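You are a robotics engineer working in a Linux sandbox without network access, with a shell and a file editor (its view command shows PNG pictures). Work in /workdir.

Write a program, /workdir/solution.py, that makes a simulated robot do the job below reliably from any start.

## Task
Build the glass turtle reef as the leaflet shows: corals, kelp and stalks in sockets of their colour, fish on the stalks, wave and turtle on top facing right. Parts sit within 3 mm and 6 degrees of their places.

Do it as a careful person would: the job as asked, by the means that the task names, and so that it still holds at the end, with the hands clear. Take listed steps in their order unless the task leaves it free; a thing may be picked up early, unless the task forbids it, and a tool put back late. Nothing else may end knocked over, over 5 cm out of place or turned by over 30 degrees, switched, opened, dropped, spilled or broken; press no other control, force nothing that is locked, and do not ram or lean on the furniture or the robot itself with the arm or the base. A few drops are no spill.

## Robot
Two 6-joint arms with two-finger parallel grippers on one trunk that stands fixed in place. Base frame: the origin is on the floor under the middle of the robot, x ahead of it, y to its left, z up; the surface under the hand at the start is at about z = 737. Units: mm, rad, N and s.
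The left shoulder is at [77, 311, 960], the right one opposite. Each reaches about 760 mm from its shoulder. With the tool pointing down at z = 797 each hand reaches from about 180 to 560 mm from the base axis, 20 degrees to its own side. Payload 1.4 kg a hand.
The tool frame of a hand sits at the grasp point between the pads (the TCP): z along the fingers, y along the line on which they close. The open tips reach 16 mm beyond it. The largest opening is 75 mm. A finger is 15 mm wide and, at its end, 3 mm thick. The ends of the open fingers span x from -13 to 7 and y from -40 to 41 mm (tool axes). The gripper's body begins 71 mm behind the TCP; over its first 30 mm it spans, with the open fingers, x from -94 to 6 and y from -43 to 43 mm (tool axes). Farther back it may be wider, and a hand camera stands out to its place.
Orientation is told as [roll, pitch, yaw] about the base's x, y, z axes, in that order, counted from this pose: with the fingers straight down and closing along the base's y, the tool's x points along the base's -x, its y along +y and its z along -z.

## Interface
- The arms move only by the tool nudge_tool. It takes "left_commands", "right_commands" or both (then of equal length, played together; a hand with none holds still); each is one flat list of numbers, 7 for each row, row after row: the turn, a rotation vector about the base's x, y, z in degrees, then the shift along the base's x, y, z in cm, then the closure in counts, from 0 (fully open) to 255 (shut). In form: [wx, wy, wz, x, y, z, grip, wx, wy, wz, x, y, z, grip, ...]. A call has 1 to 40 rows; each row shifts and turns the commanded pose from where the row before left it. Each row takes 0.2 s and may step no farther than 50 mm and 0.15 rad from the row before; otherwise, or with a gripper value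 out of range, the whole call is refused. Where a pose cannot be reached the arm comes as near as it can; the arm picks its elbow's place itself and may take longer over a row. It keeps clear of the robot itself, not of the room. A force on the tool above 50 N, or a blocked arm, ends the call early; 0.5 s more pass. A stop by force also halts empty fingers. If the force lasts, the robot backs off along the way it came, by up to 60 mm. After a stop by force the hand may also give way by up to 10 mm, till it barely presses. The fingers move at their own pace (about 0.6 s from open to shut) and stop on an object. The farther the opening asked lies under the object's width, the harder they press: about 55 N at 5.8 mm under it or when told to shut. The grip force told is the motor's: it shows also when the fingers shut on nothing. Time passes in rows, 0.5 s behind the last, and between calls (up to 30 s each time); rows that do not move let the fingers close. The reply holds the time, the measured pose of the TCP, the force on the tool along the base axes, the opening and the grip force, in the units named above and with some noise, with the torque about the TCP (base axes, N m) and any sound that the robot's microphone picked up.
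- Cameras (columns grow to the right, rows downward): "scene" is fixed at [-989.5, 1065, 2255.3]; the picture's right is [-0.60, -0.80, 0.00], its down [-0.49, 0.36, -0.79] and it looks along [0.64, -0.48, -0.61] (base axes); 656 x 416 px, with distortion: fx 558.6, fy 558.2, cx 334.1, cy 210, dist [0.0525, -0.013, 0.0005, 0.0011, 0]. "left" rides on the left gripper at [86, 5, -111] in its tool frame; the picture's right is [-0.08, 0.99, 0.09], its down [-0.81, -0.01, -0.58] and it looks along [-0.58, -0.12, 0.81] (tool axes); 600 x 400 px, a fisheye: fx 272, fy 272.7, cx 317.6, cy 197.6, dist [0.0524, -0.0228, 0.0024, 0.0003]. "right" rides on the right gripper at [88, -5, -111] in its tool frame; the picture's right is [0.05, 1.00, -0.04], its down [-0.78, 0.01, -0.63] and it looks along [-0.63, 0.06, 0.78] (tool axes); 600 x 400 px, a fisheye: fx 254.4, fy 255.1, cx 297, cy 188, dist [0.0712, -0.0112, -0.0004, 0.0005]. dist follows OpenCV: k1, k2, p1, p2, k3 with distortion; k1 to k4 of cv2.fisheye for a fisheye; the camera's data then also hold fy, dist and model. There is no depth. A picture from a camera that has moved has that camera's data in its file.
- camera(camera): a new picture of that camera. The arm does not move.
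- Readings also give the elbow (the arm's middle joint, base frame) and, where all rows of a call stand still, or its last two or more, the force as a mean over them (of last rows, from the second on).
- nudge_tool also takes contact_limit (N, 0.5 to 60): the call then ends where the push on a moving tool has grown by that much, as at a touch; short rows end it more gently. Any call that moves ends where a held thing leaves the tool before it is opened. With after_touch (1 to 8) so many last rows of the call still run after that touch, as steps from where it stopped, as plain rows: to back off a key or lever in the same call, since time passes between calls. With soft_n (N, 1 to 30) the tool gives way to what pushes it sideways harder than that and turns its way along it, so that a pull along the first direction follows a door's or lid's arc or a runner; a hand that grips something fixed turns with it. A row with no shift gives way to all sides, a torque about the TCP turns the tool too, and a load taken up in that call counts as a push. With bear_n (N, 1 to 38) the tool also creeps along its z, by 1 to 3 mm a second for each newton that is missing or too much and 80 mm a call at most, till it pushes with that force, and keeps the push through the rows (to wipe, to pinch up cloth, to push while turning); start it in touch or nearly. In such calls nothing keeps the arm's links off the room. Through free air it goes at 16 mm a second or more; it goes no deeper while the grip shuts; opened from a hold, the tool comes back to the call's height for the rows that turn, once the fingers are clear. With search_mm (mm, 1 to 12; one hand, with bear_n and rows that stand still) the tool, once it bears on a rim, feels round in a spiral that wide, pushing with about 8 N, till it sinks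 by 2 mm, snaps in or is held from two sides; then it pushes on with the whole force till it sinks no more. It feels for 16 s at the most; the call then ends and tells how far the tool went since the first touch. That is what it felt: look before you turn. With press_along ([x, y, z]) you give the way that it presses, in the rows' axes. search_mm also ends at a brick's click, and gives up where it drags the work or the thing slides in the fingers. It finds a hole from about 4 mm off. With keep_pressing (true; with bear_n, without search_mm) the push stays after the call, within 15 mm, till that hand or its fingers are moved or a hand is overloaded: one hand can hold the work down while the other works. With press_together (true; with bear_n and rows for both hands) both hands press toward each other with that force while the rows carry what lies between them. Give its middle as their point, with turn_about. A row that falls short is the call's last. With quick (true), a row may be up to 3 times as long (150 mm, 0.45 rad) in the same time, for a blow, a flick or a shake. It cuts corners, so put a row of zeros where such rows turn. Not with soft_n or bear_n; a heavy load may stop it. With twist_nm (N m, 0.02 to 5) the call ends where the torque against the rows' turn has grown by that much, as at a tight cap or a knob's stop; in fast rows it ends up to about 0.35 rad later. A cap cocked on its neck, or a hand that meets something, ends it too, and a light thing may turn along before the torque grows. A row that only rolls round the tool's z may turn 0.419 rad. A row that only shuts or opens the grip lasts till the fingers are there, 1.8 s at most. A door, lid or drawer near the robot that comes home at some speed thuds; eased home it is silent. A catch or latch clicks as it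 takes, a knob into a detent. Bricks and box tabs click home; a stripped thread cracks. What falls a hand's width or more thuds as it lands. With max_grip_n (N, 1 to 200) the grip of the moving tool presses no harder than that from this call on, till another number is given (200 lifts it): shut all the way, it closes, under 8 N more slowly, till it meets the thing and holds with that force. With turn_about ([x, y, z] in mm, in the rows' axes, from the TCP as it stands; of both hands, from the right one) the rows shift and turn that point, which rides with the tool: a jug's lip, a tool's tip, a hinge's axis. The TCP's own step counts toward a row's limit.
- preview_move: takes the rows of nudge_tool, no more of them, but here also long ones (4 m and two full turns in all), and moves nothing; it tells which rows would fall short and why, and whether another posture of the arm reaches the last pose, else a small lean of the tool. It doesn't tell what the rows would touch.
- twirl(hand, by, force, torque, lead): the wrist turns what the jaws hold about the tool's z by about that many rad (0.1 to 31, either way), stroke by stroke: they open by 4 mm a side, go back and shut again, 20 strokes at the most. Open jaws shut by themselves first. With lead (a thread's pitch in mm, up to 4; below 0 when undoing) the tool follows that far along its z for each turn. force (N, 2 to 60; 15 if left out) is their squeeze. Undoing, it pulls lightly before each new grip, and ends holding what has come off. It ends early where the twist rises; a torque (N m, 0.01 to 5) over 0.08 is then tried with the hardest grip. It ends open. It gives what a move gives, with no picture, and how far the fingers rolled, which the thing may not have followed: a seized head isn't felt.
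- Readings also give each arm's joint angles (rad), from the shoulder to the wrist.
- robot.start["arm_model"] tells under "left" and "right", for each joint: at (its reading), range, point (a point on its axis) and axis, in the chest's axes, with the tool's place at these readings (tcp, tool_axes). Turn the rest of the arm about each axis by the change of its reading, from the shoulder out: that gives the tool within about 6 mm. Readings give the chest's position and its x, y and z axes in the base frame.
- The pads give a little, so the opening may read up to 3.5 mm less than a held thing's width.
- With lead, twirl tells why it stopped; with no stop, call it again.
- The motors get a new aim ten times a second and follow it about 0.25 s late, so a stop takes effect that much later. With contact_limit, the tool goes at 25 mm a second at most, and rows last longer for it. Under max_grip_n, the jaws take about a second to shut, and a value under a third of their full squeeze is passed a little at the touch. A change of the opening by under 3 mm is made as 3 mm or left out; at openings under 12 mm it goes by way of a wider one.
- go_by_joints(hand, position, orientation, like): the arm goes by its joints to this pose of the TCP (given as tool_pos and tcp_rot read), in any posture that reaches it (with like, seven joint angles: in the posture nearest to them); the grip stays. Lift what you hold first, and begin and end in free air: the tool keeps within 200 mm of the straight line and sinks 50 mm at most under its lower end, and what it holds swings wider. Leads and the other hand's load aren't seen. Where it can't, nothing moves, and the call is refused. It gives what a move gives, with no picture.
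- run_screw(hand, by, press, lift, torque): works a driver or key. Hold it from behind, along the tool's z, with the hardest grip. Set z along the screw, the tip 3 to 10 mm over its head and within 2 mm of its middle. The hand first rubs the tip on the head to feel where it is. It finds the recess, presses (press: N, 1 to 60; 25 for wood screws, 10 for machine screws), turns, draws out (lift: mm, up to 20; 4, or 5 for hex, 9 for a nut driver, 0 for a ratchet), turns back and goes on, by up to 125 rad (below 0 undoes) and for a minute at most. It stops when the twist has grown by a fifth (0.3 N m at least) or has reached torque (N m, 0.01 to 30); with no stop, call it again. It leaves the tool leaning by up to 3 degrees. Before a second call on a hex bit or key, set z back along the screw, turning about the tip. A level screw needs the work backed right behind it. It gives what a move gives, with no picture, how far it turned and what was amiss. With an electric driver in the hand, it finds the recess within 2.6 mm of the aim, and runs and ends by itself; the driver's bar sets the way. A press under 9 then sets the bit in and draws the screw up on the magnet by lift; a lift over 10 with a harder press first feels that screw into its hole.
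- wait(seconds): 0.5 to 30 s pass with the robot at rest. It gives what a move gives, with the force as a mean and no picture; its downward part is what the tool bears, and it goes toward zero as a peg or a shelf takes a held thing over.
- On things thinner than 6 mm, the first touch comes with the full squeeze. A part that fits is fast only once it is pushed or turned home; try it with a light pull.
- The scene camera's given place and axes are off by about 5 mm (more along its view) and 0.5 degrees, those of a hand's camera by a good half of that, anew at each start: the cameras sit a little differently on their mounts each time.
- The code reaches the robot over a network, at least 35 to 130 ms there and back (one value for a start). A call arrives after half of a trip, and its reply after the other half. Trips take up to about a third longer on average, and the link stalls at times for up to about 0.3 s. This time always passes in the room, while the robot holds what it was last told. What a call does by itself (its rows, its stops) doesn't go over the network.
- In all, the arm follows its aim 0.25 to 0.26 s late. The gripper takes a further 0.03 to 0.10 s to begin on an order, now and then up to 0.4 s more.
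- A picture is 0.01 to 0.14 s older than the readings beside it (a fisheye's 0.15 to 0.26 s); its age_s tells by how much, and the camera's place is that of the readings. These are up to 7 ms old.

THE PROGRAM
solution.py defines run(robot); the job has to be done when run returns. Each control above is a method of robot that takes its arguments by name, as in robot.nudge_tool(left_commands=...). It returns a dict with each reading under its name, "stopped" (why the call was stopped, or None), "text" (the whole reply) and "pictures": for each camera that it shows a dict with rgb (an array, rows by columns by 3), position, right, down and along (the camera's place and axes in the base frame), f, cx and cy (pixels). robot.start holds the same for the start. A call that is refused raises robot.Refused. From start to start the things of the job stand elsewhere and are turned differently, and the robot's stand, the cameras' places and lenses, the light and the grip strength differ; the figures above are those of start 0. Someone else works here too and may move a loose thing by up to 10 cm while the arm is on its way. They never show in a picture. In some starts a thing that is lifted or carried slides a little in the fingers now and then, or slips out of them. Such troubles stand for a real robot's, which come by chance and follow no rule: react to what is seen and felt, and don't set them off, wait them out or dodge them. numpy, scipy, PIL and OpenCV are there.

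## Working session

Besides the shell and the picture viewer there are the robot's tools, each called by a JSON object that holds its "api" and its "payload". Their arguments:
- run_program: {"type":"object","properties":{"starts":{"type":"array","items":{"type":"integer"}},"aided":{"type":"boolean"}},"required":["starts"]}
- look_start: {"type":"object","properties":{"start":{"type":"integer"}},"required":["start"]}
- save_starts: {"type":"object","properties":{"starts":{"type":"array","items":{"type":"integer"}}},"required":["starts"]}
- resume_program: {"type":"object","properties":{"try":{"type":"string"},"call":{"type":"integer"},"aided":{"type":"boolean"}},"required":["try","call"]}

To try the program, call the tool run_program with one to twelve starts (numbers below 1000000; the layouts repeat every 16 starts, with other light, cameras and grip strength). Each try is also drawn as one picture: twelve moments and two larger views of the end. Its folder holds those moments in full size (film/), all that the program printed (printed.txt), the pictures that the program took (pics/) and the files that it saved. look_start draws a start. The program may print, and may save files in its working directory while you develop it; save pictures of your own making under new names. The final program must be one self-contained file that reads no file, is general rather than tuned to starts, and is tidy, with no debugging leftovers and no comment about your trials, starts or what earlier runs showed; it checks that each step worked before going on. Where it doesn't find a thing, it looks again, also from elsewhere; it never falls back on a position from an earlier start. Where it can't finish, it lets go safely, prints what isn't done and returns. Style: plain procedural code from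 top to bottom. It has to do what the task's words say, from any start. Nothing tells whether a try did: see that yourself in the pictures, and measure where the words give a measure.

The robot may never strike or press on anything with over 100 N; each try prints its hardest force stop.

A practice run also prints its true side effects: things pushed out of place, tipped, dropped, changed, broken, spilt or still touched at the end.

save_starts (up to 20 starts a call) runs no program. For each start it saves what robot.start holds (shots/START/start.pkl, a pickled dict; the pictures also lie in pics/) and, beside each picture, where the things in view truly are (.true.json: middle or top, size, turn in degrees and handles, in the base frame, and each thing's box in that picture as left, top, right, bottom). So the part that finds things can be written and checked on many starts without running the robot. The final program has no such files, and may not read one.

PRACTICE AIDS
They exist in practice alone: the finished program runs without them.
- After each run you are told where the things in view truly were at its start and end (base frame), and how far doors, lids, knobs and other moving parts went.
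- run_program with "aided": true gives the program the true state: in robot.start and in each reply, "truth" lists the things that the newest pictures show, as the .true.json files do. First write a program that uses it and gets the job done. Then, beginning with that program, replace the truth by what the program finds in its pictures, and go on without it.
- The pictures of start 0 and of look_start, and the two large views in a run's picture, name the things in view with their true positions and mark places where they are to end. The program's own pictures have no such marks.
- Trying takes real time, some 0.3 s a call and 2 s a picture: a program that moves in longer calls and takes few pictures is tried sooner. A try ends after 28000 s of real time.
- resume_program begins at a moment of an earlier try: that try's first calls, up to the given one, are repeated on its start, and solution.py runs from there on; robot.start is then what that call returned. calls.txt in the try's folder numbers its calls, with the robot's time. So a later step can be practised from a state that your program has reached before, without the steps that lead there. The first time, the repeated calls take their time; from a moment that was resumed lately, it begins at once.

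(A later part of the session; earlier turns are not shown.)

```bash
cd /workdir; ls; ls src dev runs | head -150; wc -l src/*.py
```

```text
dev
pics
runs
shots
solution.py
src
start0
tmp
dev:
ba0.py
base0.py
base1.py
boards.json
build.py
cal1.py
ed.py
ev
evr
fing.py
fing2.py
fit0.py
h_set.py
harness.py
kin0.py
kinfit.py
lib.py
model.json
mont.py
ortho.py
sf_fish.py
sf_turtle.py
sf_wave.py
shapefit.py
show.py
st
surveys
t1.py
t2.py
t3.py
t4.py
t_body.py
t_cls.py
t_cls2.py
t_col.py
t_ev.py
t_find.py
t_fish.py
t_fric.py
t_held.py
t_hue.py
t_hue2.py
t_ik.py
t_l4.py
t_plan.py
t_view.py
t_wave.py
t_wfit.py
w_feat.py
w_set.py
w_shape.py
x_dith.py
x_feel.py
x_fish.py
x_fold.py
x_lim.py
x_scan.py
x_some.py
x_survey.py
x_wave.py

runs:
002_start0
004_start1
005_start1
006_start1
006_start10
006_start7
007_start1
009_start16
009_start17
009_start18
010_start19
010_start20
010_start21
010_start22
010_start23
010_start24
010_start25
010_start26
010_start27
010_start28
010_start29
010_start30
011_start27
011_start29
011_start39
012_start29
013_start29
014_start22
014_start25
015_start17
015_start25
016_start18
016_start19
017_start33
017_start34
017_start35
017_start38
018_start35
019_start35
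020_start48
020_start49
020_start50
020_start52
020_start54
020_start55
020_start59
020_start61
021_start65
021_start66
021_start67
021_start68
021_start70
021_start71
021_start72
021_start74
021_start75
021_start76
021_start77
021_start78

src:
a_geom.py
b_kit.py
b_parts.py
c_state.py
d_see.py
e_find.py
f_move.py
g_plan.py
h_survey.py
i_grip.py
j_handle.py
z_run.py
   167 src/a_geom.py
    68 src/b_kit.py
   124 src/b_parts.py
   124 src/c_state.py
   204 src/d_see.py
   396 src/e_find.py
    88 src/f_move.py
   235 src/g_plan.py
    97 src/h_survey.py
   179 src/i_grip.py
   219 src/j_handle.py
   146 src/z_run.py
  2047 total
```

```bash
cd /workdir; cat src/a_geom.py src/b_kit.py src/b_parts.py src/c_state.py
```

```text
from functools import lru_cache
from itertools import islice

import cv2
import numpy as np
from scipy import ndimage
from scipy.linalg import block_diag
from scipy.optimize import linear_sum_assignment
from scipy.spatial import ConvexHull, cKDTree
from scipy.spatial.transform import Rotation

# ---------------------------------------------------------------- poses (4 x 4, mm)

HANDS = ("left", "right")
DOWN = np.diag([-1.0, 1.0, -1.0])
EX, EY, EZ = np.eye(3)


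def unit(v):
    return v / (np.linalg.norm(v, axis=-1, keepdims=True) + 1e-12)


def turn(vector):
    vector = np.array(vector, float)
    return cv2.Rodrigues(vector)[0] if vector.ndim == 1 else Rotation.from_rotvec(vector).as_matrix()


def turn_vector(matrix):
    return Rotation.from_matrix(matrix).as_rotvec()


def pose(axes=None, place=(0, 0, 0)):
    axes = np.eye(3) if axes is None else np.asarray(axes)
    place = np.asarray(place, float)
    out = np.zeros(np.broadcast_shapes(axes.shape[:-2], place.shape[:-1]) + (4, 4))
    out[..., :3, :3] = axes
    out[..., :3, 3] = place
    out[..., 3, 3] = 1
    return out


def inverse(t):
    return np.linalg.inv(t)


def apply(t, points):
    """The points as seen from outside a pose, or from outside each of many poses."""
    turned = np.asarray(points, t.dtype) @ np.swapaxes(t[..., :3, :3], -1, -2)
    return turned + (t[:3, 3] if t.ndim == 2 else t[..., None, :3, 3])


def shifted(t, by):
    out = np.array(t)
    out[..., :3, 3] += by
    return out


def nudged(t, step):
    """The pose turned about its own origin by step[:3] and shifted by step[3:], both in outer axes."""
    return pose(turn(step[..., :3]) @ t[..., :3, :3], t[..., :3, 3] + step[..., 3:6])


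def difference(a, b):
    """The step that nudges b into a."""
    return np.r_[turn_vector(a[:3, :3] @ b[:3, :3].T), a[:3, 3] - b[:3, 3]]


def wrap(angle):
    return (angle + np.pi) % (2 * np.pi) - np.pi


def tool_axes(yaw, lean):
    """Fingers that close on a level line and lean from straight down toward the heading yaw."""
    yaw, lean = np.broadcast_arrays(np.asarray(yaw, float), np.asarray(lean, float))
    y = np.stack([-np.sin(yaw), np.cos(yaw), 0 * yaw], -1)
    z = np.stack([np.cos(yaw) * np.sin(lean), np.sin(yaw) * np.sin(lean), -np.cos(lean)], -1)
    return np.stack([np.cross(y, z), y, z], -1)


# ---------------------------------------------------------------- the arms

ARM_FOOT = {"left": np.array([60.0, 300.0, 960.0]), "right": np.array([60.0, -300.0, 960.0])}
LINKS = np.array([[0, 0, 0], [20, 0, 0], [0, 0, 264], [-60, 0, 245], [0, 0, 74], [0, 0, 0], [44, 0, 166.3]], float)
AXES = np.array([EZ, EY, EY, EY, -EX, EZ])
JOINT_LOW = np.array([-2.0, -1.45, 0.55, -1.47, -1.45, -1.98])
JOINT_HIGH = np.array([2.0, 1.98, 2.8, 1.47, 1.45, 1.98])


def arm_chain(hand, q):
    """The poses of the six links and of the tool."""
    links = [pose(None, ARM_FOOT[hand])]
    for j in range(6):
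        links.append(links[-1] @ pose(turn(AXES[j] * q[..., j, None]), LINKS[j]))
    return links[1:] + [links[-1] @ pose(None, LINKS[6])]


def arm_joints(hand, t):
    """Joint angles for tool poses, and how far (rad) they stay inside their ranges; below 0 is out of reach."""
    x, z = t[..., :3, 0], t[..., :3, 2]
    wrist = t[..., :3, 3] - LINKS[6, 0] * x - LINKS[6, 2] * z - ARM_FOOT[hand]
    q1 = np.arctan2(wrist[..., 1], wrist[..., 0])
    out = np.stack([np.cos(q1), np.sin(q1), 0 * q1], -1)
    side = np.cross(EZ, out)
    slope = np.arctan2((z * out).sum(-1), z[..., 2]) % (2 * np.pi)
    q5 = np.arcsin(np.clip((z * side).sum(-1), -1, 1))
    ahead = np.hypot(wrist[..., 0], wrist[..., 1]) - LINKS[1, 0] - LINKS[4, 2] * np.sin(slope)
    up = wrist[..., 2] - LINKS[4, 2] * np.cos(slope)
    upper, fore = LINKS[2, 2], np.linalg.norm(LINKS[3])
    cosine = (ahead ** 2 + up ** 2 - upper ** 2 - fore ** 2) / (2 * upper * fore)
    bend = np.arccos(np.clip(cosine, -1, 1))
    q2 = np.arctan2(ahead, up) - np.arctan2(fore * np.sin(bend), upper + fore * np.cos(bend))
    q3 = bend - np.arctan2(LINKS[3, 0], LINKS[3, 2])
    x0 = out * np.cos(slope)[..., None] - EZ * np.sin(slope)[..., None]
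    q6 = np.arctan2((np.cross(x0, x) * z).sum(-1), (x0 * x).sum(-1))
    q = np.stack([q1, q2, q3, slope - q2 - q3, q5, q6], -1)
    room = np.minimum(q - JOINT_LOW, JOINT_HIGH - q).min(-1) - np.maximum(cosine - 1, 0)
    return q, room


# ---------------------------------------------------------------- cameras


def camera_pose(picture):
    axes = np.column_stack([picture["right"], picture["down"], picture["along"]])
    return pose(Rotation.from_matrix(axes).as_matrix(), picture["position"])


def project(lens, points):
    """Pixels of points given in the camera's axes."""
    k = lens["dist"]
    x, y, z = points[..., 0], points[..., 1], points[..., 2]
    if lens["model"] == "fisheye":
        r = np.hypot(x, y) + 1e-9
        angle = np.minimum(np.arctan2(r, z), 1.7)
        a2 = angle * angle
        gain = angle * (1 + a2 * (k[0] + a2 * (k[1] + a2 * (k[2] + a2 * k[3])))) / r
        u, v = x * gain, y * gain
    else:
        x, y = x / np.maximum(z, 1), y / np.maximum(z, 1)
        r2 = np.minimum(x * x + y * y, 1.5)
        gain = 1 + r2 * (k[0] + r2 * (k[1] + r2 * k[4]))
        u = x * gain + 2 * k[2] * x * y + k[3] * (r2 + 2 * x * x)
        v = y * gain + k[2] * (r2 + 2 * y * y) + 2 * k[3] * x * y
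    return np.stack([lens["f"] * u + lens["cx"], lens["fy"] * v + lens["cy"]], -1)


def rays(lens, pixels):
    """Unit directions, in the camera's axes, through pixels of a fisheye."""
    k = lens["dist"]
    pixels = np.asarray(pixels, float)
    u, v = (pixels[..., 0] - lens["cx"]) / lens["f"], (pixels[..., 1] - lens["cy"]) / lens["fy"]
    r = np.hypot(u, v) + 1e-9
    angle = r
    for _ in range(8):
        a2 = angle * angle
        angle = r / (1 + a2 * (k[0] + a2 * (k[1] + a2 * (k[2] + a2 * k[3]))))
    return np.stack([u / r * np.sin(angle), v / r * np.sin(angle), np.cos(angle)], -1)


def sample(image, pixels):
    """The image between its pixels; 0 outside."""
    flat = np.asarray(pixels, np.float32).reshape(-1, 2)
    count = len(flat)
    grid = np.zeros((count // 512 + 1, 512, 2), np.float32)
    grid.reshape(-1, 2)[:count] = flat
    values = cv2.remap(image, grid, None, cv2.INTER_LINEAR)
    return values.reshape((-1,) + image.shape[2:])[:count].reshape(np.shape(pixels)[:-1] + image.shape[2:])


# ---------------------------------------------------------------- the kit
# Board frame: origin on the mat under the middle between the racks, x away from the robot, y to its left.
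# These are the kit's proportions; its size and place are measured at each start.

COLOURS = dict(mat=(81, 80, 80), table=(168, 165, 162), wood=(188, 142, 96), sand=(226, 214, 188),
               label=(212, 203, 178), hole=(60, 45, 30), gold=(150, 102, 36), teal=(72, 178, 170),
               orange=(222, 130, 76), green=(78, 147, 66), purple=(145, 87, 172), pink=(222, 118, 164),
               yellow=(230, 205, 82))
SOCKETS = np.array([
    (67.30, 0.83), (63.37, 32.97), (51.00, 63.77), (28.33, 87.49), (-3.67, 93.43),
    (-31.61, 76.34), (-48.42, 48.64), (-56.41, 16.35), (-56.29, -17.18), (-48.15, -49.25),
    (-31.16, -76.80), (-3.15, -93.54), (28.86, -87.22), (51.25, -63.17), (63.54, -32.33)])
RINGS = "teal orange green purple teal orange pink yellow yellow pink purple teal orange green purple".split()
RACK_HOLES = np.array([(x, y) for x in (-66.0, 0.0, 66.0) for y in (-265, -215, -165, 165, 215, 265)])
RACK_TOP, BASE_TOP, TABLE_TOP = 17.1, 19.6, -9.5
RACK_ENTRIES, SOCKET_ENTRIES = np.insert(RACK_HOLES, 2, RACK_TOP, 1), np.insert(SOCKETS, 2, BASE_TOP, 1)
MAT = (-197.8, 103.9, -292.4, 292.6)
RACKS = [(-80.9, 81.6, 150.0, 280.4), (-80.9, 81.6, -280.4, -150.0)]
MOUND_SLOT = np.array([5.0, 0.0, 40.2])
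WAVE_STAND = np.array([-146.05, 80.25, 18.9])
TURTLE_STAND = np.array([-146.0, -70.6, 18.9])
FISH_STANDS = np.array([(-136.3, y, 7.4) for y in (250.3, 179.2, -189.8)])
LEAFLET_FOOT, LEAFLET_HEIGHT = 108.0, 240.0
BASE_RADII = np.array([77.3, 109.5])
CLEATS = [(-79.3, 0.0, 180.0), (-57.5, 81.5, 145.0), (5.0, 115.5, 90.0), (67.5, 81.5, 35.0),
          (-57.5, -81.5, -145.0), (5.0, -115.5, -90.0), (67.5, -81.5, -35.0)]
CLEAT_SIZE = (5.5, 11.3, 7.5)


def board_edges():
    """Points on the board's sharp edges: place, outward direction, inner and outer colour, strictness."""
    rows = []

    def oval(middle, radii, count, inner, outer, strict):
        for a in np.arange(count) * 2 * np.pi / count:
            way = np.array([np.cos(a), np.sin(a)])
            rows.append(np.r_[middle + np.r_[way * radii, 0], unit(way / radii), 0,
                              COLOURS[inner], COLOURS[outer], strict])

    def frame(middle, half, gap, inner, outer, strict, yaw=0.0):
        axes = turn(EZ * np.radians(yaw)).T
        for k in (0, 1):
            count = max(2, round(2 * half[1 - k] / gap) - 1)
            for side in (-1, 1):
                for along in np.linspace(-1, 1, count + 2)[1:-1]:
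                    rows.append(np.r_[middle + axes[k] * side * half[k] + axes[1 - k] * along * half[1 - k],
                                      axes[k] * side, COLOURS[inner], COLOURS[outer], strict])

    def slab(box, z, *look):
        frame(np.array([sum(box[:2]) / 2, sum(box[2:]) / 2, z]), ((box[1] - box[0]) / 2, (box[3] - box[2]) / 2), *look)

    for place, colour in zip(SOCKETS, RINGS):
        oval(np.r_[place, BASE_TOP], 10.66, 20, colour, "sand", 0.8)
    oval(np.r_[MOUND_SLOT[:2], BASE_TOP], BASE_RADII, 64, "sand", "mat", 0.1)
    for rack in RACKS:
        slab(rack, RACK_TOP, 6, "wood", "mat", 0.2)
    slab(MAT, 0, 9, "mat", "table", 0.2)
    slab((-195.5, -180.0, 198.1, 284.1), 0, 6, "label", "mat", 0.7)
    slab((-43.9, -34.5, -13.3, 13.3), BASE_TOP, 4, "gold", "sand", 0.7)
    frame(WAVE_STAND, (18.8, 17.1), 5, "wood", "mat", 0.2)
    frame(WAVE_STAND, (7.85, 5.0), 3, "hole", "wood", 0.2)
    frame(MOUND_SLOT, (7.57, 4.71), 3, "hole", "sand", 0.6)
    return np.array(rows)


EDGES = board_edges()


# ---------------------------------------------------------------- the parts
# Each part is a few convex pieces in a frame of its own: origin at its foot, z up, x the way it faces.
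# A piece has a colour and a weight that tells how closely it follows the true outline.

WOOD_HUE = 33
# For each colour: its usual hue and saturation, how far a pixel's hue may be off, and the least share of that saturation.
HUES = dict(red=(8, 0.6, 12, 0.72), orange=(21, 0.7, 11, 0.72), yellow=(45, 0.68, 12, 0.72), green=(100, 0.52, 32, 0.48),
            teal=(158, 0.35, 32, 0.33), purple=(294, 0.42, 38, 0.48), pink=(-10, 0.45, 23, 0.38))
BALL = 1.02 * np.array([(np.sqrt(1 - z * z) * np.cos(2.4 * k), np.sqrt(1 - z * z) * np.sin(2.4 * k), z)
                        for k, z in enumerate(np.linspace(-0.99, 0.99, 90))])


def box_corners(low, high):
    return np.array([(x, y, z) for x in (low[0], high[0]) for y in (low[1], high[1]) for z in (low[2], high[2])], float)


def block(x, y, bottom, top):
    return box_corners((-x, -y, bottom), (x, y, top))


def drum(*rims):
    """A round body through these rims: radius (or the two radii of an oval) and height."""
    angles = np.arange(20) * np.pi / 10
    return np.vstack([np.c_[np.c_[np.cos(angles), np.sin(angles)] * r, np.full(20, z)] for r, z in rims])


def egg(*middle_and_radii):
    return BALL * middle_and_radii[3:] + middle_and_radii[:3]


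def limb(*eggs):
    return [np.r_[egg(*a), egg(*b)] for a, b in zip(eggs, eggs[1:])]


def pieces(colour, weight, *bodies):
    return [dict(hull=body[ConvexHull(body).vertices], colour=colour, weight=weight) for body in bodies]


def coral(colour, weight, *crown):
    return (pieces(colour, 1, drum((3.8, 0), (3.8, 12.6)), drum((8.4, 12.6), (8.4, 20)))
            + pieces(colour, weight, *crown))


def turtle():
    flippers = (limb((16.1, 16.4, 20.8, 4.2, 4.2, 2.7), (17.3, 27.2, 19.8, 5.4, 5.4, 2.1),
                     (12, 37.9, 18.6, 4.8, 4.8, 1), (0, 46.6, 16.2, 1.2, 1.2, 0.7))
                + limb((-18.9, 12.9, 19.1, 5.1, 5.1, 1.6), (-27.7, 19.6, 16.4, 2, 2, 0.8)))
    return pieces("green", 1, block(5.2, 3.6, 0, 12), block(9, 8, 12, 15), egg(0.2, 0, 22.4, 23.1, 18, 8.2),
                  egg(28.8, 0, 25.4, 8.8, 5.4, 5.8), *flippers, *(flipper * (1, -1, 1) for flipper in flippers))


def fish():
    tail = np.r_[box_corners((-14.5, -1.5, 14.6), (-14, 1.5, 18.6)), box_corners((-19.2, -1, 11.3), (-19, 1, 21.7))]
    return pieces("red", 1, drum((7.1, 0), (7.1, 9.1)), egg(0, 0, 16.6, 14.5, 7.4, 8), tail)


def wave():
    sections = ((-1.1, 23.6, 8.8, 10.6), (-6.2, 34.6, 10.3, 15), (-12.4, 49.9, 8.5, 20), (-14.7, 63.9, 6.6, 22.4),
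                (-11.1, 76.3, 6.4, 22.9), (-2.8, 88, 4.5, 23.4), (7.5, 93.8, 4.3, 22.2), (24.6, 95.1, 3.7, 20.3),
                (33.7, 89.3, 4, 17), (38.5, 81.4, 3.2, 15.4), (35.4, 68.6, 1.6, 9.6), (25.5, 68.3, 1, 2.7))
    ribs = [np.r_[egg(x, half - r, z, r, r, r), egg(x, r - half, z, r, r, r)] for x, z, r, half in sections]
    body = [np.r_[a, b] for a, b in zip(ribs, ribs[1:])]
    return (pieces("glass", 1, block(4.2, 7.3, 0, 15.6), block(10.6, 11.6, 15.6, 22.2), *body[:7])
            + pieces("glass", 0.4, *body[7:]) + pieces("white", 0, block(10.6, 9.4, -17, 0) + SADDLE))


def saddle_creases():
    """Points on the edges of the wave's white saddle: place, direction and the normals of the two faces."""
    rows = []
    for k in range(4):
        out, along = turn(EZ * k * np.pi / 2).T[:2]
        for half, side in (((10.6, 9.4, 0), out), ((5.4, 3.8, 0), EZ)):
            for t in np.linspace(-0.85, 0.85, int(1.5 * half[0])):
                rows.append(np.r_[SADDLE + (out + t * along) * half, along, EZ, side])
        rows += [np.r_[SADDLE + (out + along) * (10.6, 9.4, 0) - EZ * down, EZ, out, along] for down in range(1, 11)]
    return np.array(rows)


STALK_LENGTH = 62.4
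SADDLE = np.array([3.75, 0.0, 111.3])
CREASES = saddle_creases()
SHAPES = dict(
    anemone=coral("pink", 0.1, drum((6.5, 20), (10.5, 37), (6, 42))),
    brain=coral("yellow", 1, egg(0, 0, 27.7, 11.1, 11.1, 10.6)),
    staghorn=coral("orange", 0, drum((3, 20), (9.9, 42), (4, 48.2))),
    sponge=coral("purple", 0.1, drum((8, 20), (8.8, 39), (6, 46.5))),
    kelp=coral("green", 0.05, drum((3, 20), (7, 35), (7, 52), (3, 68.7))),
    stalk=pieces("teal", 1, drum((3.78, 0), (3.78, STALK_LENGTH))),
    fish=fish(), wave=wave(), turtle=turtle())
PEGS = ("anemone", "brain", "staghorn", "sponge", "stalk", "kelp")


def core_points(shape):
    """Points well inside a part's coloured pieces."""
    random, points = np.random.default_rng(0), []
    for piece in shape:
        if piece["colour"] == shape[0]["colour"]:
            hull, middle = piece["hull"], piece["hull"].mean(0)
            ends = random.choice(hull, (2, int(np.sqrt(ConvexHull(hull).area))))
            mixed = ends[0] + (ends[1] - ends[0]) * random.uniform(0, 0.5, (ends.shape[1], 1))
            inset = np.clip(1 - 4.5 / np.ptp(hull, axis=0), 0.3, 0.9) if piece["weight"] == 1 else (0.4, 0.4, 0.9)
            points.append(middle + (mixed - middle) * inset)
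    return random.permutation(np.vstack(points))[:110]


CORES = {kind: core_points(shape) for kind, shape in SHAPES.items()}
FIXTURES = ([box_corners((x0, y0, 0), (x1, y1, z)) for (x0, x1, y0, y1), z in zip([MAT] + RACKS, (0, RACK_TOP, RACK_TOP))]
            + [drum((r, z)) + EX * MOUND_SLOT[0] for r, z in ((BASE_RADII + 1, BASE_TOP), (35, 28), (30, 35), (25, MOUND_SLOT[2]))]
            + [apply(pose(turn(EZ * np.radians(yaw)), (x, y, 0)), block(*CLEAT_SIZE[:2], 0, CLEAT_SIZE[2])) for x, y, yaw in CLEATS]
            + [block(18.8, 17.1, 0, 0) + WAVE_STAND, block(12.5, 13.5, 0, 0) + TURTLE_STAND]
            + [drum((r, z)) + place for place in FISH_STANDS for r, z in ((10.5, 0), (3.6, 7.3))])
DEPTHS = dict(dict.fromkeys(PEGS, 12.6), stalk=14.0, fish=9.0, wave=15.6, turtle=12.0)


def leaflet():
    """The leaflet's steps in their order: each part, and where its foot enters and which way it faces."""
    pegs = [(kind, pose(None, SOCKET_ENTRIES[k])) for kind in PEGS for k in np.argsort(-SOCKETS[:, 0])
            if RINGS[k] == SHAPES[kind][0]["colour"]]
    top = BASE_TOP - DEPTHS["stalk"] + STALK_LENGTH
    fishes = [("fish", pose(turn(EZ * np.radians(yaw)), np.r_[SOCKETS[k], top])) for k, yaw in ((0, 90), (4, 180), (11, 0))]
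    mound = pose(turn(-EZ * np.pi / 2), MOUND_SLOT)
    return pegs + fishes + [("wave", mound), ("turtle", mound @ pose(None, SADDLE - EZ * DEPTHS["wave"]))]


# ---------------------------------------------------------------- where the hands truly are
# The readings come from the motors. Every hand picture of the board tells the camera's true pose, and all
# of them together tell the board's place and size and each arm's joint zeros, footing and camera seat.

JOB = {}
ARM = {}
PLAY = np.radians([0.07, 0.0, 0.0, 0.0, 0.06, 0.05])
ARM_SPREAD = np.r_[np.radians([0.5, 0.5, 0.6, 2.5, 2.5, 3.0]), np.radians([0.3, 1.0, 0.3]), 5, 4, 5,
                   np.radians([0.25] * 3), 2.5, 2.5, 2.5]
SLOT = {"left": slice(5, 23), "right": slice(23, 41)}


def read_pose(hand):
    reading = JOB["reading"]
    return pose(Rotation.from_euler("xyz", reading[hand + "_tcp_rot"]).as_matrix() @ DOWN, reading[hand + "_tool_pos"])


def other_hand(hand):
    return HANDS[hand == HANDS[0]]


def opening(hand):
    return JOB["reading"][hand + "_opening"]


def size():
    return JOB["fit"][4]


def begin(robot):
    usual = np.r_[470.0, 0.0, 755.0, 0.0, 1.0, np.zeros(36)]
    JOB.update(robot=robot, reading=robot.start, fit=usual.copy(), usual=usual, sightings=[],
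               failures=[], hues=dict(HUES), random=np.random.default_rng(0),
               things=[dict(kind=kind, pose=None, hand=None, spot=None, goal=None, vague=False, misses=0)
                       for kind, _ in leaflet()],
               spread=np.r_[300.0, 300.0, 20.0, 1.0, 0.04, ARM_SPREAD, ARM_SPREAD])
    for hand in HANDS:
        now, lens = read_pose(hand), robot.start["pictures"][hand]
        pixels = np.indices(lens["rgb"].shape[:2])[::-1].transpose(1, 2, 0)
        ARM[hand] = dict(command=now, grip=0, slack=np.zeros(6), held=None, last=None, colours=dict(mat=[], sand=[], wood=[]),
                         seat=inverse(now) @ camera_pose(lens), lens=lens, rays=rays(lens, pixels))


def board_from_base(hand=None, fit=None):
    fit = JOB["fit"] if fit is None else fit
    footing = nudged(np.eye(4), fit[SLOT[hand]][6:12]) if hand else np.eye(4)
    return footing @ inverse(pose(turn(EZ * fit[3]), fit[:3]))


def camera_seat(hand, fit=None):
    return nudged(ARM[hand]["seat"], (JOB["fit"] if fit is None else fit)[SLOT[hand]][12:18])


def joint_errors(hand, q, fit=None):
    """What the joints' zeros and the sag under the arm's weight add to their readings."""
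    slope = q[..., 1] + q[..., 2] + q[..., 3]
    sag = np.zeros(np.shape(q))
    sag[..., 1] = 0.005 * np.sin(q[..., 1])
    sag[..., 3] = 0.011 * np.sin(slope) * np.cos(q[..., 4])
    sag[..., 4] = 0.003 * np.cos(slope) * np.sin(q[..., 4])
    return sag + (JOB["fit"] if fit is None else fit)[SLOT[hand]][:6]


def true_pose(hand, q, fit=None):
    return board_from_base(hand, fit) @ arm_chain(hand, q + joint_errors(hand, q, fit))[-1]


def motor_joints(hand, tools):
    """Joint readings that bring the tool to poses on the board, and the room left in the joints' ranges."""
    q = arm_joints(hand, inverse(board_from_base(hand)) @ tools)[0]
    q = q - joint_errors(hand, q)
    return q, np.minimum(q - JOINT_LOW, JOINT_HIGH - q).min(-1)


def local_error(hand, tool):
    """What the last picture showed beyond the fit, fading with the way from there."""
    if ARM[hand]["last"] is None:
        return np.zeros(6)
    there, error = ARM[hand]["last"]
    way = difference(tool, there)
    return error * np.exp(-(np.linalg.norm(way[3:]) / 120) ** 2 - (np.linalg.norm(way[:3]) / 0.6) ** 2)


def tool_now(hand):
    tool = true_pose(hand, arm_joints(hand, read_pose(hand))[0] + ARM[hand]["slack"])
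    return nudged(tool, local_error(hand, tool))


def wobble(hand, q):
    """The covariance of what the fit can't foretell of a camera's pose."""
    camera = true_pose(hand, q) @ camera_seat(hand)
    steps = np.array([difference(true_pose(hand, q + e) @ camera_seat(hand), camera)
                      for e in np.diag(np.radians([0.07, 0.05, 0.05, 0.07, 0.07, 0.08]))])
    return steps.T @ steps + np.diag([0.0006] * 3 + [0.25] * 3) ** 2


def sighting_error(sighting, fit):
    seen = pose(sighting["camera"][:3, :3], sighting["camera"][:3, 3] * fit[4] / sighting["size"])
    return difference(true_pose(sighting["hand"], sighting["q"], fit) @ camera_seat(sighting["hand"], fit), seen)


def sighting_slopes(sighting):
    slopes, error = np.zeros((6, 41)), sighting_error(sighting, JOB["fit"])
    for k in [*range(5), *range(41)[SLOT[sighting["hand"]]]]:
        slopes[:, k] = (sighting_error(sighting, JOB["fit"] + 1e-5 * np.eye(41)[k]) - error) / 1e-5
    return slopes


def refit():
    few = len(JOB["sightings"]) < 12
    for _ in range(3 if few else 1):
        stiffness = np.diag(JOB["spread"] ** -2.0)
        pull = stiffness @ (JOB["fit"] - JOB["usual"])
        for sighting in JOB["sightings"]:
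            if few or "slopes" not in sighting:
                sighting["slopes"] = sighting_slopes(sighting)
            error = sighting_error(sighting, JOB["fit"])
            weight = sighting["weight"] / (1 if few else 1 + error @ sighting["weight"] @ error / 30)
            stiffness += sighting["slopes"].T @ weight @ sighting["slopes"]
            pull += sighting["slopes"].T @ weight @ error
        JOB["doubt"] = np.linalg.inv(stiffness)
        JOB["fit"] = JOB["fit"] - JOB["doubt"] @ pull
```

```bash
cd /workdir; cat src/d_see.py src/f_move.py
```

```text
# ---------------------------------------------------------------- pictures

OPPONENT = np.array([[1, -1, 0], [0.5, 0.5, -1], [0.2, 0.2, 0.2]], np.float32).T
FINGER_EDGE = np.array([(7, 19.0, -45), (7, 6.5, -15.5), (7, 1.4, 13), (7, -0.5, 13),
                        (-4, -0.5, 13), (-18, -0.2, -1), (-38, 1.1, -21)])
FINGER_HULLS = [[(7, -0.5, 14.3), (7, 3, 14.3), (-8, -0.5, 14.3), (-8, 3, 14.3), (8, -1, -16), (8, 7, -16), (-36, -1, -16)],
                [(8, 7, -15), (8, -1, -15), (-36, -1, -16), (8, 21, -45), (8, 27, -62), (-95, -1, -46),
                 (8, -1, -75), (8, 27, -75), (-95, -1, -75)]]
WRIST_HULLS = [box_corners((-80, -36, -150), (-8, 36, -80)), box_corners((-80, -36, -250), (-8, 36, -150)),
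               box_corners((-10, -20, -130), (102, 20, -94))]
PLATFORM = box_corners((-300, -445, 0), (162, 445, 853))
MAST = box_corners((-120, -65, 0), (35, 65, 1600))


def tone(rgb):
    return np.log(np.asarray(rgb, np.float32) + 12) @ OPPONENT


def paint(mask, lens, hulls, value=1):
    """Fills in convex bodies that are given in the camera's axes."""
    for hull in hulls:
        if (hull[:, 2] > 0.1 * np.linalg.norm(hull, axis=1)).all():
            cv2.fillConvexPoly(mask, cv2.convexHull((project(lens, hull) * 8).round().astype(np.int32)), value, shift=3)
    return mask


def hand_hulls(gap):
    fingers = [(np.array(hull) + EY * gap / 2) * (1, side, 1) for hull in FINGER_HULLS for side in (-1, 1)]
    return fingers + [box_corners((-95, y, -90), (9, y + 24, -47)) for y in (-48, -24, 0, 24)]


def open_sight(hand, lens):
    """The pixels of a hand's camera that its own gripper and the lens's rim leave free."""
    rows, columns = np.indices(lens["rgb"].shape[:2])
    hidden = (np.hypot(columns - lens["cx"], rows - lens["cy"]) > 1.1 * lens["f"]).astype(np.uint8)
    seat = inverse(camera_seat(hand))
    hulls = hand_hulls(opening(hand)) + WRIST_HULLS[:1]
    return 1 - cv2.dilate(paint(hidden, lens, [apply(seat, hull) for hull in hulls]), np.ones((3, 3)))


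def past_platform(view):
    """The pixels that look past the robot's own platform."""
    camera = inverse(board_from_base()) @ view["camera"]
    normal = np.cross(PLATFORM[-1] - camera[:3, 3], EY) @ camera[:3, :3]
    return (ARM[view["hand"]]["rays"] @ unit(normal) > 0.02) | (camera[2, 3] < PLATFORM[-1, 2])


def peak(values, index):
    """Where between its neighbours each row's value at index peaks."""
    index = np.clip(index, 1, values.shape[1] - 2)
    a, b, c = (values[np.arange(len(index)), index + k] for k in (-1, 0, 1))
    return index + np.clip(0.5 * (a - c) / np.minimum(a - 2 * b + c, -1e-6), -1, 1)


def find_board_edges(view, camera, free, reach):
    """For the model's edge points that show: the point, the pixel where its edge is seen, and the edge's normal."""
    points, outward, back = EDGES[:, :3] * size(), EDGES[:, 3:6], inverse(camera)
    pixels = project(view, apply(back, points))
    along = unit(project(view, apply(back, points + np.cross(EZ, outward))) - pixels)
    normal = along[:, ::-1] * (1, -1)
    spread = ((project(view, apply(back, points + outward)) - pixels) * normal).sum(1)
    normal *= np.sign(spread)[:, None]
    steps = np.arange(-reach - 2, reach + 2.01, 0.5)
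    grid = pixels[:, None] + normal[:, None] * steps[:, None]
    profile = sum(sample(view["image"], grid + along[:, None] * k) for k in (-1, 0, 1)) / 3
    visible = sample(free, grid) > 0.99
    wanted = tone(EDGES[:, 6:9]) - tone(EDGES[:, 9:12])
    change = tone(profile[:, :-8]) - tone(profile[:, 8:])
    match = (change * unit(wanted)[:, None]).sum(2)
    good = (match > EDGES[:, 12:13] * np.linalg.norm(change, axis=2)) & visible[:, :-8] & visible[:, 8:]
    good &= match > 0.25 * np.linalg.norm(wanted, axis=1)[:, None]
    slope = np.linalg.norm(profile[:, 2:-6] - profile[:, 6:-2], axis=2)
    good &= slope >= ndimage.maximum_filter1d(slope, 3, axis=1, mode="constant", cval=1e9)
    score = good * slope * np.exp(-0.5 * (steps[4:-4] / reach) ** 2)
    offset = steps[4] + 0.5 * peak(slope, score.argmax(1))
    expected = visible[:, len(steps) // 2] & (abs(spread) > 0.3)
    found = expected & (score.max(1) > 8)
    return points[found], (pixels + normal * offset[:, None])[found], normal[found], expected.sum()


def edge_misses(view, camera, points, pixels, normals):
    """How many pixels each point lies off its edge, and how that changes as the point shifts."""
    local = apply(inverse(camera), points + np.r_[np.zeros((1, 3)), 0.01 * np.eye(3)][:, None])
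    miss = ((project(view, local) - pixels) * normals).sum(-1)
    return miss[0], (miss[1:] - miss[0]).T / 0.01


def fit_camera(view, camera, guess, doubt, free, reaches):
    """Lays the board's edges on the picture. Gives the pose, how firmly they hold it, and how many fit of how many."""
    hold = np.linalg.inv(doubt)
    for reach in reaches:
        points, pixels, normals, expected = find_board_edges(view, camera, free, reach)
        for _ in range(4):
            miss, slope = edge_misses(view, camera, points, pixels, normals)
            slopes = -np.c_[np.cross(points - camera[:3, 3], slope), slope]
            weight = 1 / (1 + (miss / (0.3 * reach)) ** 2) ** 2 / (0.2 * reach) ** 2
            firmness = slopes.T @ (slopes * weight[:, None])
            pull = slopes.T @ (weight * miss) + hold @ difference(camera, guess)
            camera = nudged(camera, -np.linalg.solve(firmness + hold, pull))
    return camera, firmness, (abs(miss) < 0.7).sum(), expected


def search_camera(view, guess, doubt, free):
    """Finds the board from a rough guess: ever narrower draws of poses, scored by the colours they expect."""
    flat = np.array([(x, y, 0) for x in range(-185, 100, 28) for y in range(-280, 290, 28)], float)
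    on_rack = (abs(flat[:, 0]) < RACKS[0][1]) & (abs(flat[:, 1]) > RACKS[0][2])
    on_base = np.linalg.norm((flat[:, :2] - MOUND_SLOT[:2]) / BASE_RADII, axis=1) < 1
    flat[:, 2] = RACK_TOP * (on_rack | on_base)
    names = np.where(on_rack, "wood", np.where(on_base, "sand", "mat"))
    edges = EDGES[::3]
    wanted = tone(np.r_[[COLOURS[name] for name in names], edges[:, 6:9], edges[:, 9:12]]) * (1, 1, 1.5)
    random, middle, scatter = np.random.default_rng(0), np.zeros(6), doubt
    for count, blur in ((9000, 9), (2500, 7), (1200, 5), (800, 4), (600, 3), (600, 2), (600, 1.5), (600, 1.5)):
        apart = edges[:, 3:6] * np.where(edges[:, 12:13] > 0.5, 2.5, 2 * blur)
        points = np.r_[flat, edges[:, :3] - apart, edges[:, :3] + apart] * size()
        image = tone(cv2.GaussianBlur(view["image"], (0, 0), blur)) * np.float32((1, 1, 1.5))
        steps = random.multivariate_normal(middle, scatter, count, method="cholesky")
        scores = []
        for part in np.array_split(steps, count // 300):
            axes = Rotation.from_rotvec(part[:, :3]).as_matrix() @ guess[:3, :3]
            pixels = project(view, ((points - guess[:3, 3] - part[:, None, 3:]) @ axes).astype(np.float32))
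            shown = sample(free, pixels)[..., None]
            total = shown.sum(1, keepdims=True) + 1e-3
            a, b = ((c - (c * shown).sum(1, keepdims=True) / total) * shown for c in (sample(image, pixels), wanted))
            alike = (a * b).sum((1, 2)) / np.sqrt((a * a).sum((1, 2)) * (b * b).sum((1, 2)) + 1e-6)
            scores.append(alike * np.minimum(total.ravel() / (0.4 * len(points)), 1))
        best = steps[np.argsort(-np.concatenate(scores))[:30]]
        middle = best[:10].mean(0)
        scatter = 1.3 * np.cov(best.T) + 0.03 * scatter
    return nudged(guess, middle)


def look(hand, touching=False):
    """Takes a picture and works out from the board in it where the camera, and so the tool, truly is."""
    view = dict(JOB["robot"].camera(camera=hand)["pictures"][hand], hand=hand, gap=opening(hand), size=size())
    view["image"] = view["rgb"].astype(np.float32)
    view["sight"] = open_sight(hand, view)
    q = arm_joints(hand, camera_pose(view) @ inverse(ARM[hand]["seat"]))[0] + ARM[hand]["slack"]
    foretold = true_pose(hand, q)
    guess = foretold @ camera_seat(hand)
    sighting = dict(hand=hand, q=q, camera=guess, size=size())
    slopes, loose = sighting_slopes(sighting), wobble(hand, q)
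    doubt = slopes @ JOB["doubt"] @ slopes.T + loose * (9 if touching else 2)
    view.update(camera=guess, other=dict(tool=tool_now(other_hand(hand)), gap=opening(other_hand(hand))))
    view["sight"] *= past_platform(view)
    free = free_sight(view)
    unsure = np.trace(doubt[:3, :3]) > 0.02 ** 2 or np.trace(doubt[3:, 3:]) > 6 ** 2
    for searching in (True,) if unsure else (False, True):
        wide = doubt if unsure or not searching else 16 * doubt
        first = search_camera(view, guess, wide, free) if searching else guess
        camera, firmness, fitting, expected = fit_camera(view, first, guess, wide, free,
                                                         (12, 8, 5, 3, 2) if searching else (6, 3, 2))
        view["located"] = fitting > max(0.35 * expected, 100 if unsure else 25)
        if view["located"] or expected < 60:
            break
    view["camera"] = camera if view["located"] else nudged(foretold, local_error(hand, foretold)) @ camera_seat(hand)
    view["tool"] = view["camera"] @ inverse(camera_seat(hand))
    note("look", hand, "%d/%d" % (fitting, expected), "S" * searching, difference(view["tool"], foretold) * [57, 57, 57, 1, 1, 1], "" if view["located"] else "NOT LOCATED")  # DEV
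    if view["located"]:
        if not touching:
            noise = np.linalg.inv(firmness + 0.01 * np.linalg.inv(doubt))
            JOB["sightings"].append(dict(sighting, camera=camera, weight=np.linalg.inv(loose + noise)))
            refit()
        ARM[hand]["last"] = (view["tool"], difference(camera @ inverse(camera_seat(hand)), true_pose(hand, q)))
    follow_load(hand)
    balance(view)
    keep_view(view)  # DEV
    return view


def seat_camera(hand, views):
    """Finds from the fingers' outlines where the camera sits on the hand."""
    pairs = zip(FINGER_EDGE, FINGER_EDGE[1:], (10, 10, 0, 2, 8, 6))
    edge = np.array([np.r_[a + (b - a) * t, unit(b - a)] for a, b, n in pairs for t in np.linspace(0, 1, n + 2)[1:-1]])
    seat, bloom = camera_seat(hand), 0.4
    for reach in (9, 4, 3):
        misses, slopes = [], []
        for view in views:
            for side in (-1, 1):
                points = (edge[:, :3] + EY * view["gap"] / 2) * (1, side, 1)
                pixels = project(view, apply(inverse(seat), points))
                ahead = project(view, apply(inverse(seat), points + 0.1 * side * edge[:, 3:] * (1, side, 1)))
                normals = unit(ahead - pixels)[:, ::-1] * (-1, 1)
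                steps = np.arange(-reach - 1, reach + 1.01, 0.5)
                profile = sample(view["rgb"].astype(np.float32).mean(2), pixels[:, None] + normals[:, None] * steps[:, None])
                rise = profile[:, 4:] - profile[:, :-4]
                seen = pixels + normals * (steps[2] + 0.5 * peak(rise, rise.argmax(1)))[:, None]
                miss, slope = edge_misses(view, seat, points, seen, normals)
                clear = (rise.max(1) > 22) & (profile[:, 0] < 0.6 * profile[:, -1])
                misses.append(miss[clear])
                slopes.append(-np.c_[slope, np.ones(len(slope))][clear])
        miss, slopes, step = np.concatenate(misses) - bloom, np.vstack(slopes), np.zeros(4)
        for _ in range(6):
            weight = 1 / (1 + ((miss + slopes @ step) / (0.2 * reach)) ** 2)
            step = -np.linalg.solve(slopes.T @ (slopes * weight[:, None]) + np.diag([0.2, 0.2, 0.2, 5]),
                                    slopes.T @ (weight * miss))
        seat, bloom = shifted(seat, step[:3]), bloom + step[3]
    note("seat", hand, seat[:3, 3] - ARM[hand]["seat"][:3, 3], "kin", JOB["fit"][SLOT[hand]][15:18], "bloom %.2f" % bloom, len(miss), "%.2f" % np.median(abs(miss)))  # DEV
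    if (abs(miss) < 0.7).sum() > 60:
        JOB["usual"][SLOT[hand]][15:18] = seat[:3, 3] - ARM[hand]["seat"][:3, 3]
        JOB["spread"][SLOT[hand]][15:18] = 0.3, 0.15, 0.4
        refit()


# ---------------------------------------------------------------- moving


def counts(gap):
    return float(np.clip(round(255 - gap * 3.375), 0, 255))


def follow_load(hand):
    """Keeps the pose of what a hand holds up to date, and notices when it has slipped out."""
    thing = ARM[hand]["held"]
    if thing and opening(hand) < min(3.5, 0.5 * thing["width"]):
        note("DROPPED", thing["kind"], thing["pose"][:3, 3])  # DEV
        ARM[hand]["held"] = None
        lose(thing)
    elif thing:
        thing["pose"] = tool_now(hand) @ thing["seat"]


def rows_for(hand, path):
    rows = []
    for last, aim in zip([ARM[hand]["command"], *path], path):
        step = difference(aim, last)
        rows += [*np.degrees(step[:3]).round(4), *(step[3:] / 10).round(4), ARM[hand]["grip"]]
    return {hand + "_commands": [float(value) for value in rows]}


def in_reach(hand, path):
    """Asks the robot whether the arm can go through these poses without meeting itself or a joint's end."""
    thinned = path[::-(len(path) // 40 + 1)][::-1]
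    text = JOB["robot"].preview_move(**rows_for(hand, thinned))["text"]
    "fall short" in text and note("PREVIEW", text)  # DEV
    return "fall short" not in text


def play(hand, path, rest=1, **options):
    """Runs through poses of the motors, one a row; True if the hand was not stopped on the way."""
    arm = ARM[hand]
    path = list(path) or [arm["command"]]
    path += [path[-1]] * rest
    for first in range(0, len(path), 40):
        part, q = path[first:first + 40], arm_joints(hand, read_pose(hand))[0]
        JOB["reading"] = JOB["robot"].nudge_tool(**rows_for(hand, part), **options)
        arm["command"] = part[-1]
        arm["slack"] = np.clip(arm["slack"] + q - arm_joints(hand, read_pose(hand))[0], -PLAY, PLAY)
        lag = difference(arm["command"], read_pose(hand))
        note(" move", hand, len(part), "at", tool_now(hand)[:3, 3], "lag", lag[3:], "%.1f" % np.degrees(np.linalg.norm(lag[:3])), "F", JOB["reading"][hand + "_wrist_force"], "gap", opening(hand), JOB["reading"][hand + "_grasp_force"], JOB["reading"]["stopped"] or "", extra_text(JOB["reading"]))  # DEV
        for each in HANDS:
            follow_load(each)
        if JOB["reading"]["stopped"] or "out of reach" in JOB["reading"]["text"] or np.linalg.norm(lag[3:]) > 25:
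            arm["command"] = read_pose(hand)
            return False
    return True


def motor_pose(hand, tool):
    """The pose to command so that the tool truly gets to this pose on the board."""
    q = motor_joints(hand, nudged(tool, -local_error(hand, tool)))[0]
    link = arm_joints(hand, read_pose(hand))[0] + ARM[hand]["slack"]
    return arm_chain(hand, q - np.clip(ARM[hand]["slack"] + 3 * (link - q), -PLAY, PLAY))[-1]


def line(a, b, stride, twist=0.1):
    """Poses from a (left out) to b, at most stride mm and twist rad apart."""
    way = difference(b, a)
    count = int(max(1, np.ceil(np.linalg.norm(way[3:]) / stride), np.ceil(np.linalg.norm(way[:3]) / twist)))
    return [nudged(a, way * k / count) for k in range(1, count + 1)]


def glide(hand, tool, stride=10.0, rest=1, **options):
    """A straight move to a pose on the board."""
    return play(hand, line(ARM[hand]["command"], motor_pose(hand, tool), stride), rest, **options)


def settle(hand, tool, spot, within):
    """Leads the command on past the joints' friction, till the spot that rides with the tool is where it should be."""
    rider = apply(inverse(tool), spot)
    for k in range(5):
        miss = spot - apply(tool_now(hand), rider)
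        step = board_from_base(hand)[:3, :3].T @ np.clip(0.8 * miss, -2.5, 2.5)
        if np.linalg.norm(miss * (1, 1, 0.7)) < within or k == 4 or not play(hand, [shifted(ARM[hand]["command"], step)]):
            return np.linalg.norm(miss)


def grip(hand, gap, **options):
    ARM[hand]["grip"] = counts(gap)
    return play(hand, [], 2, **options)
```

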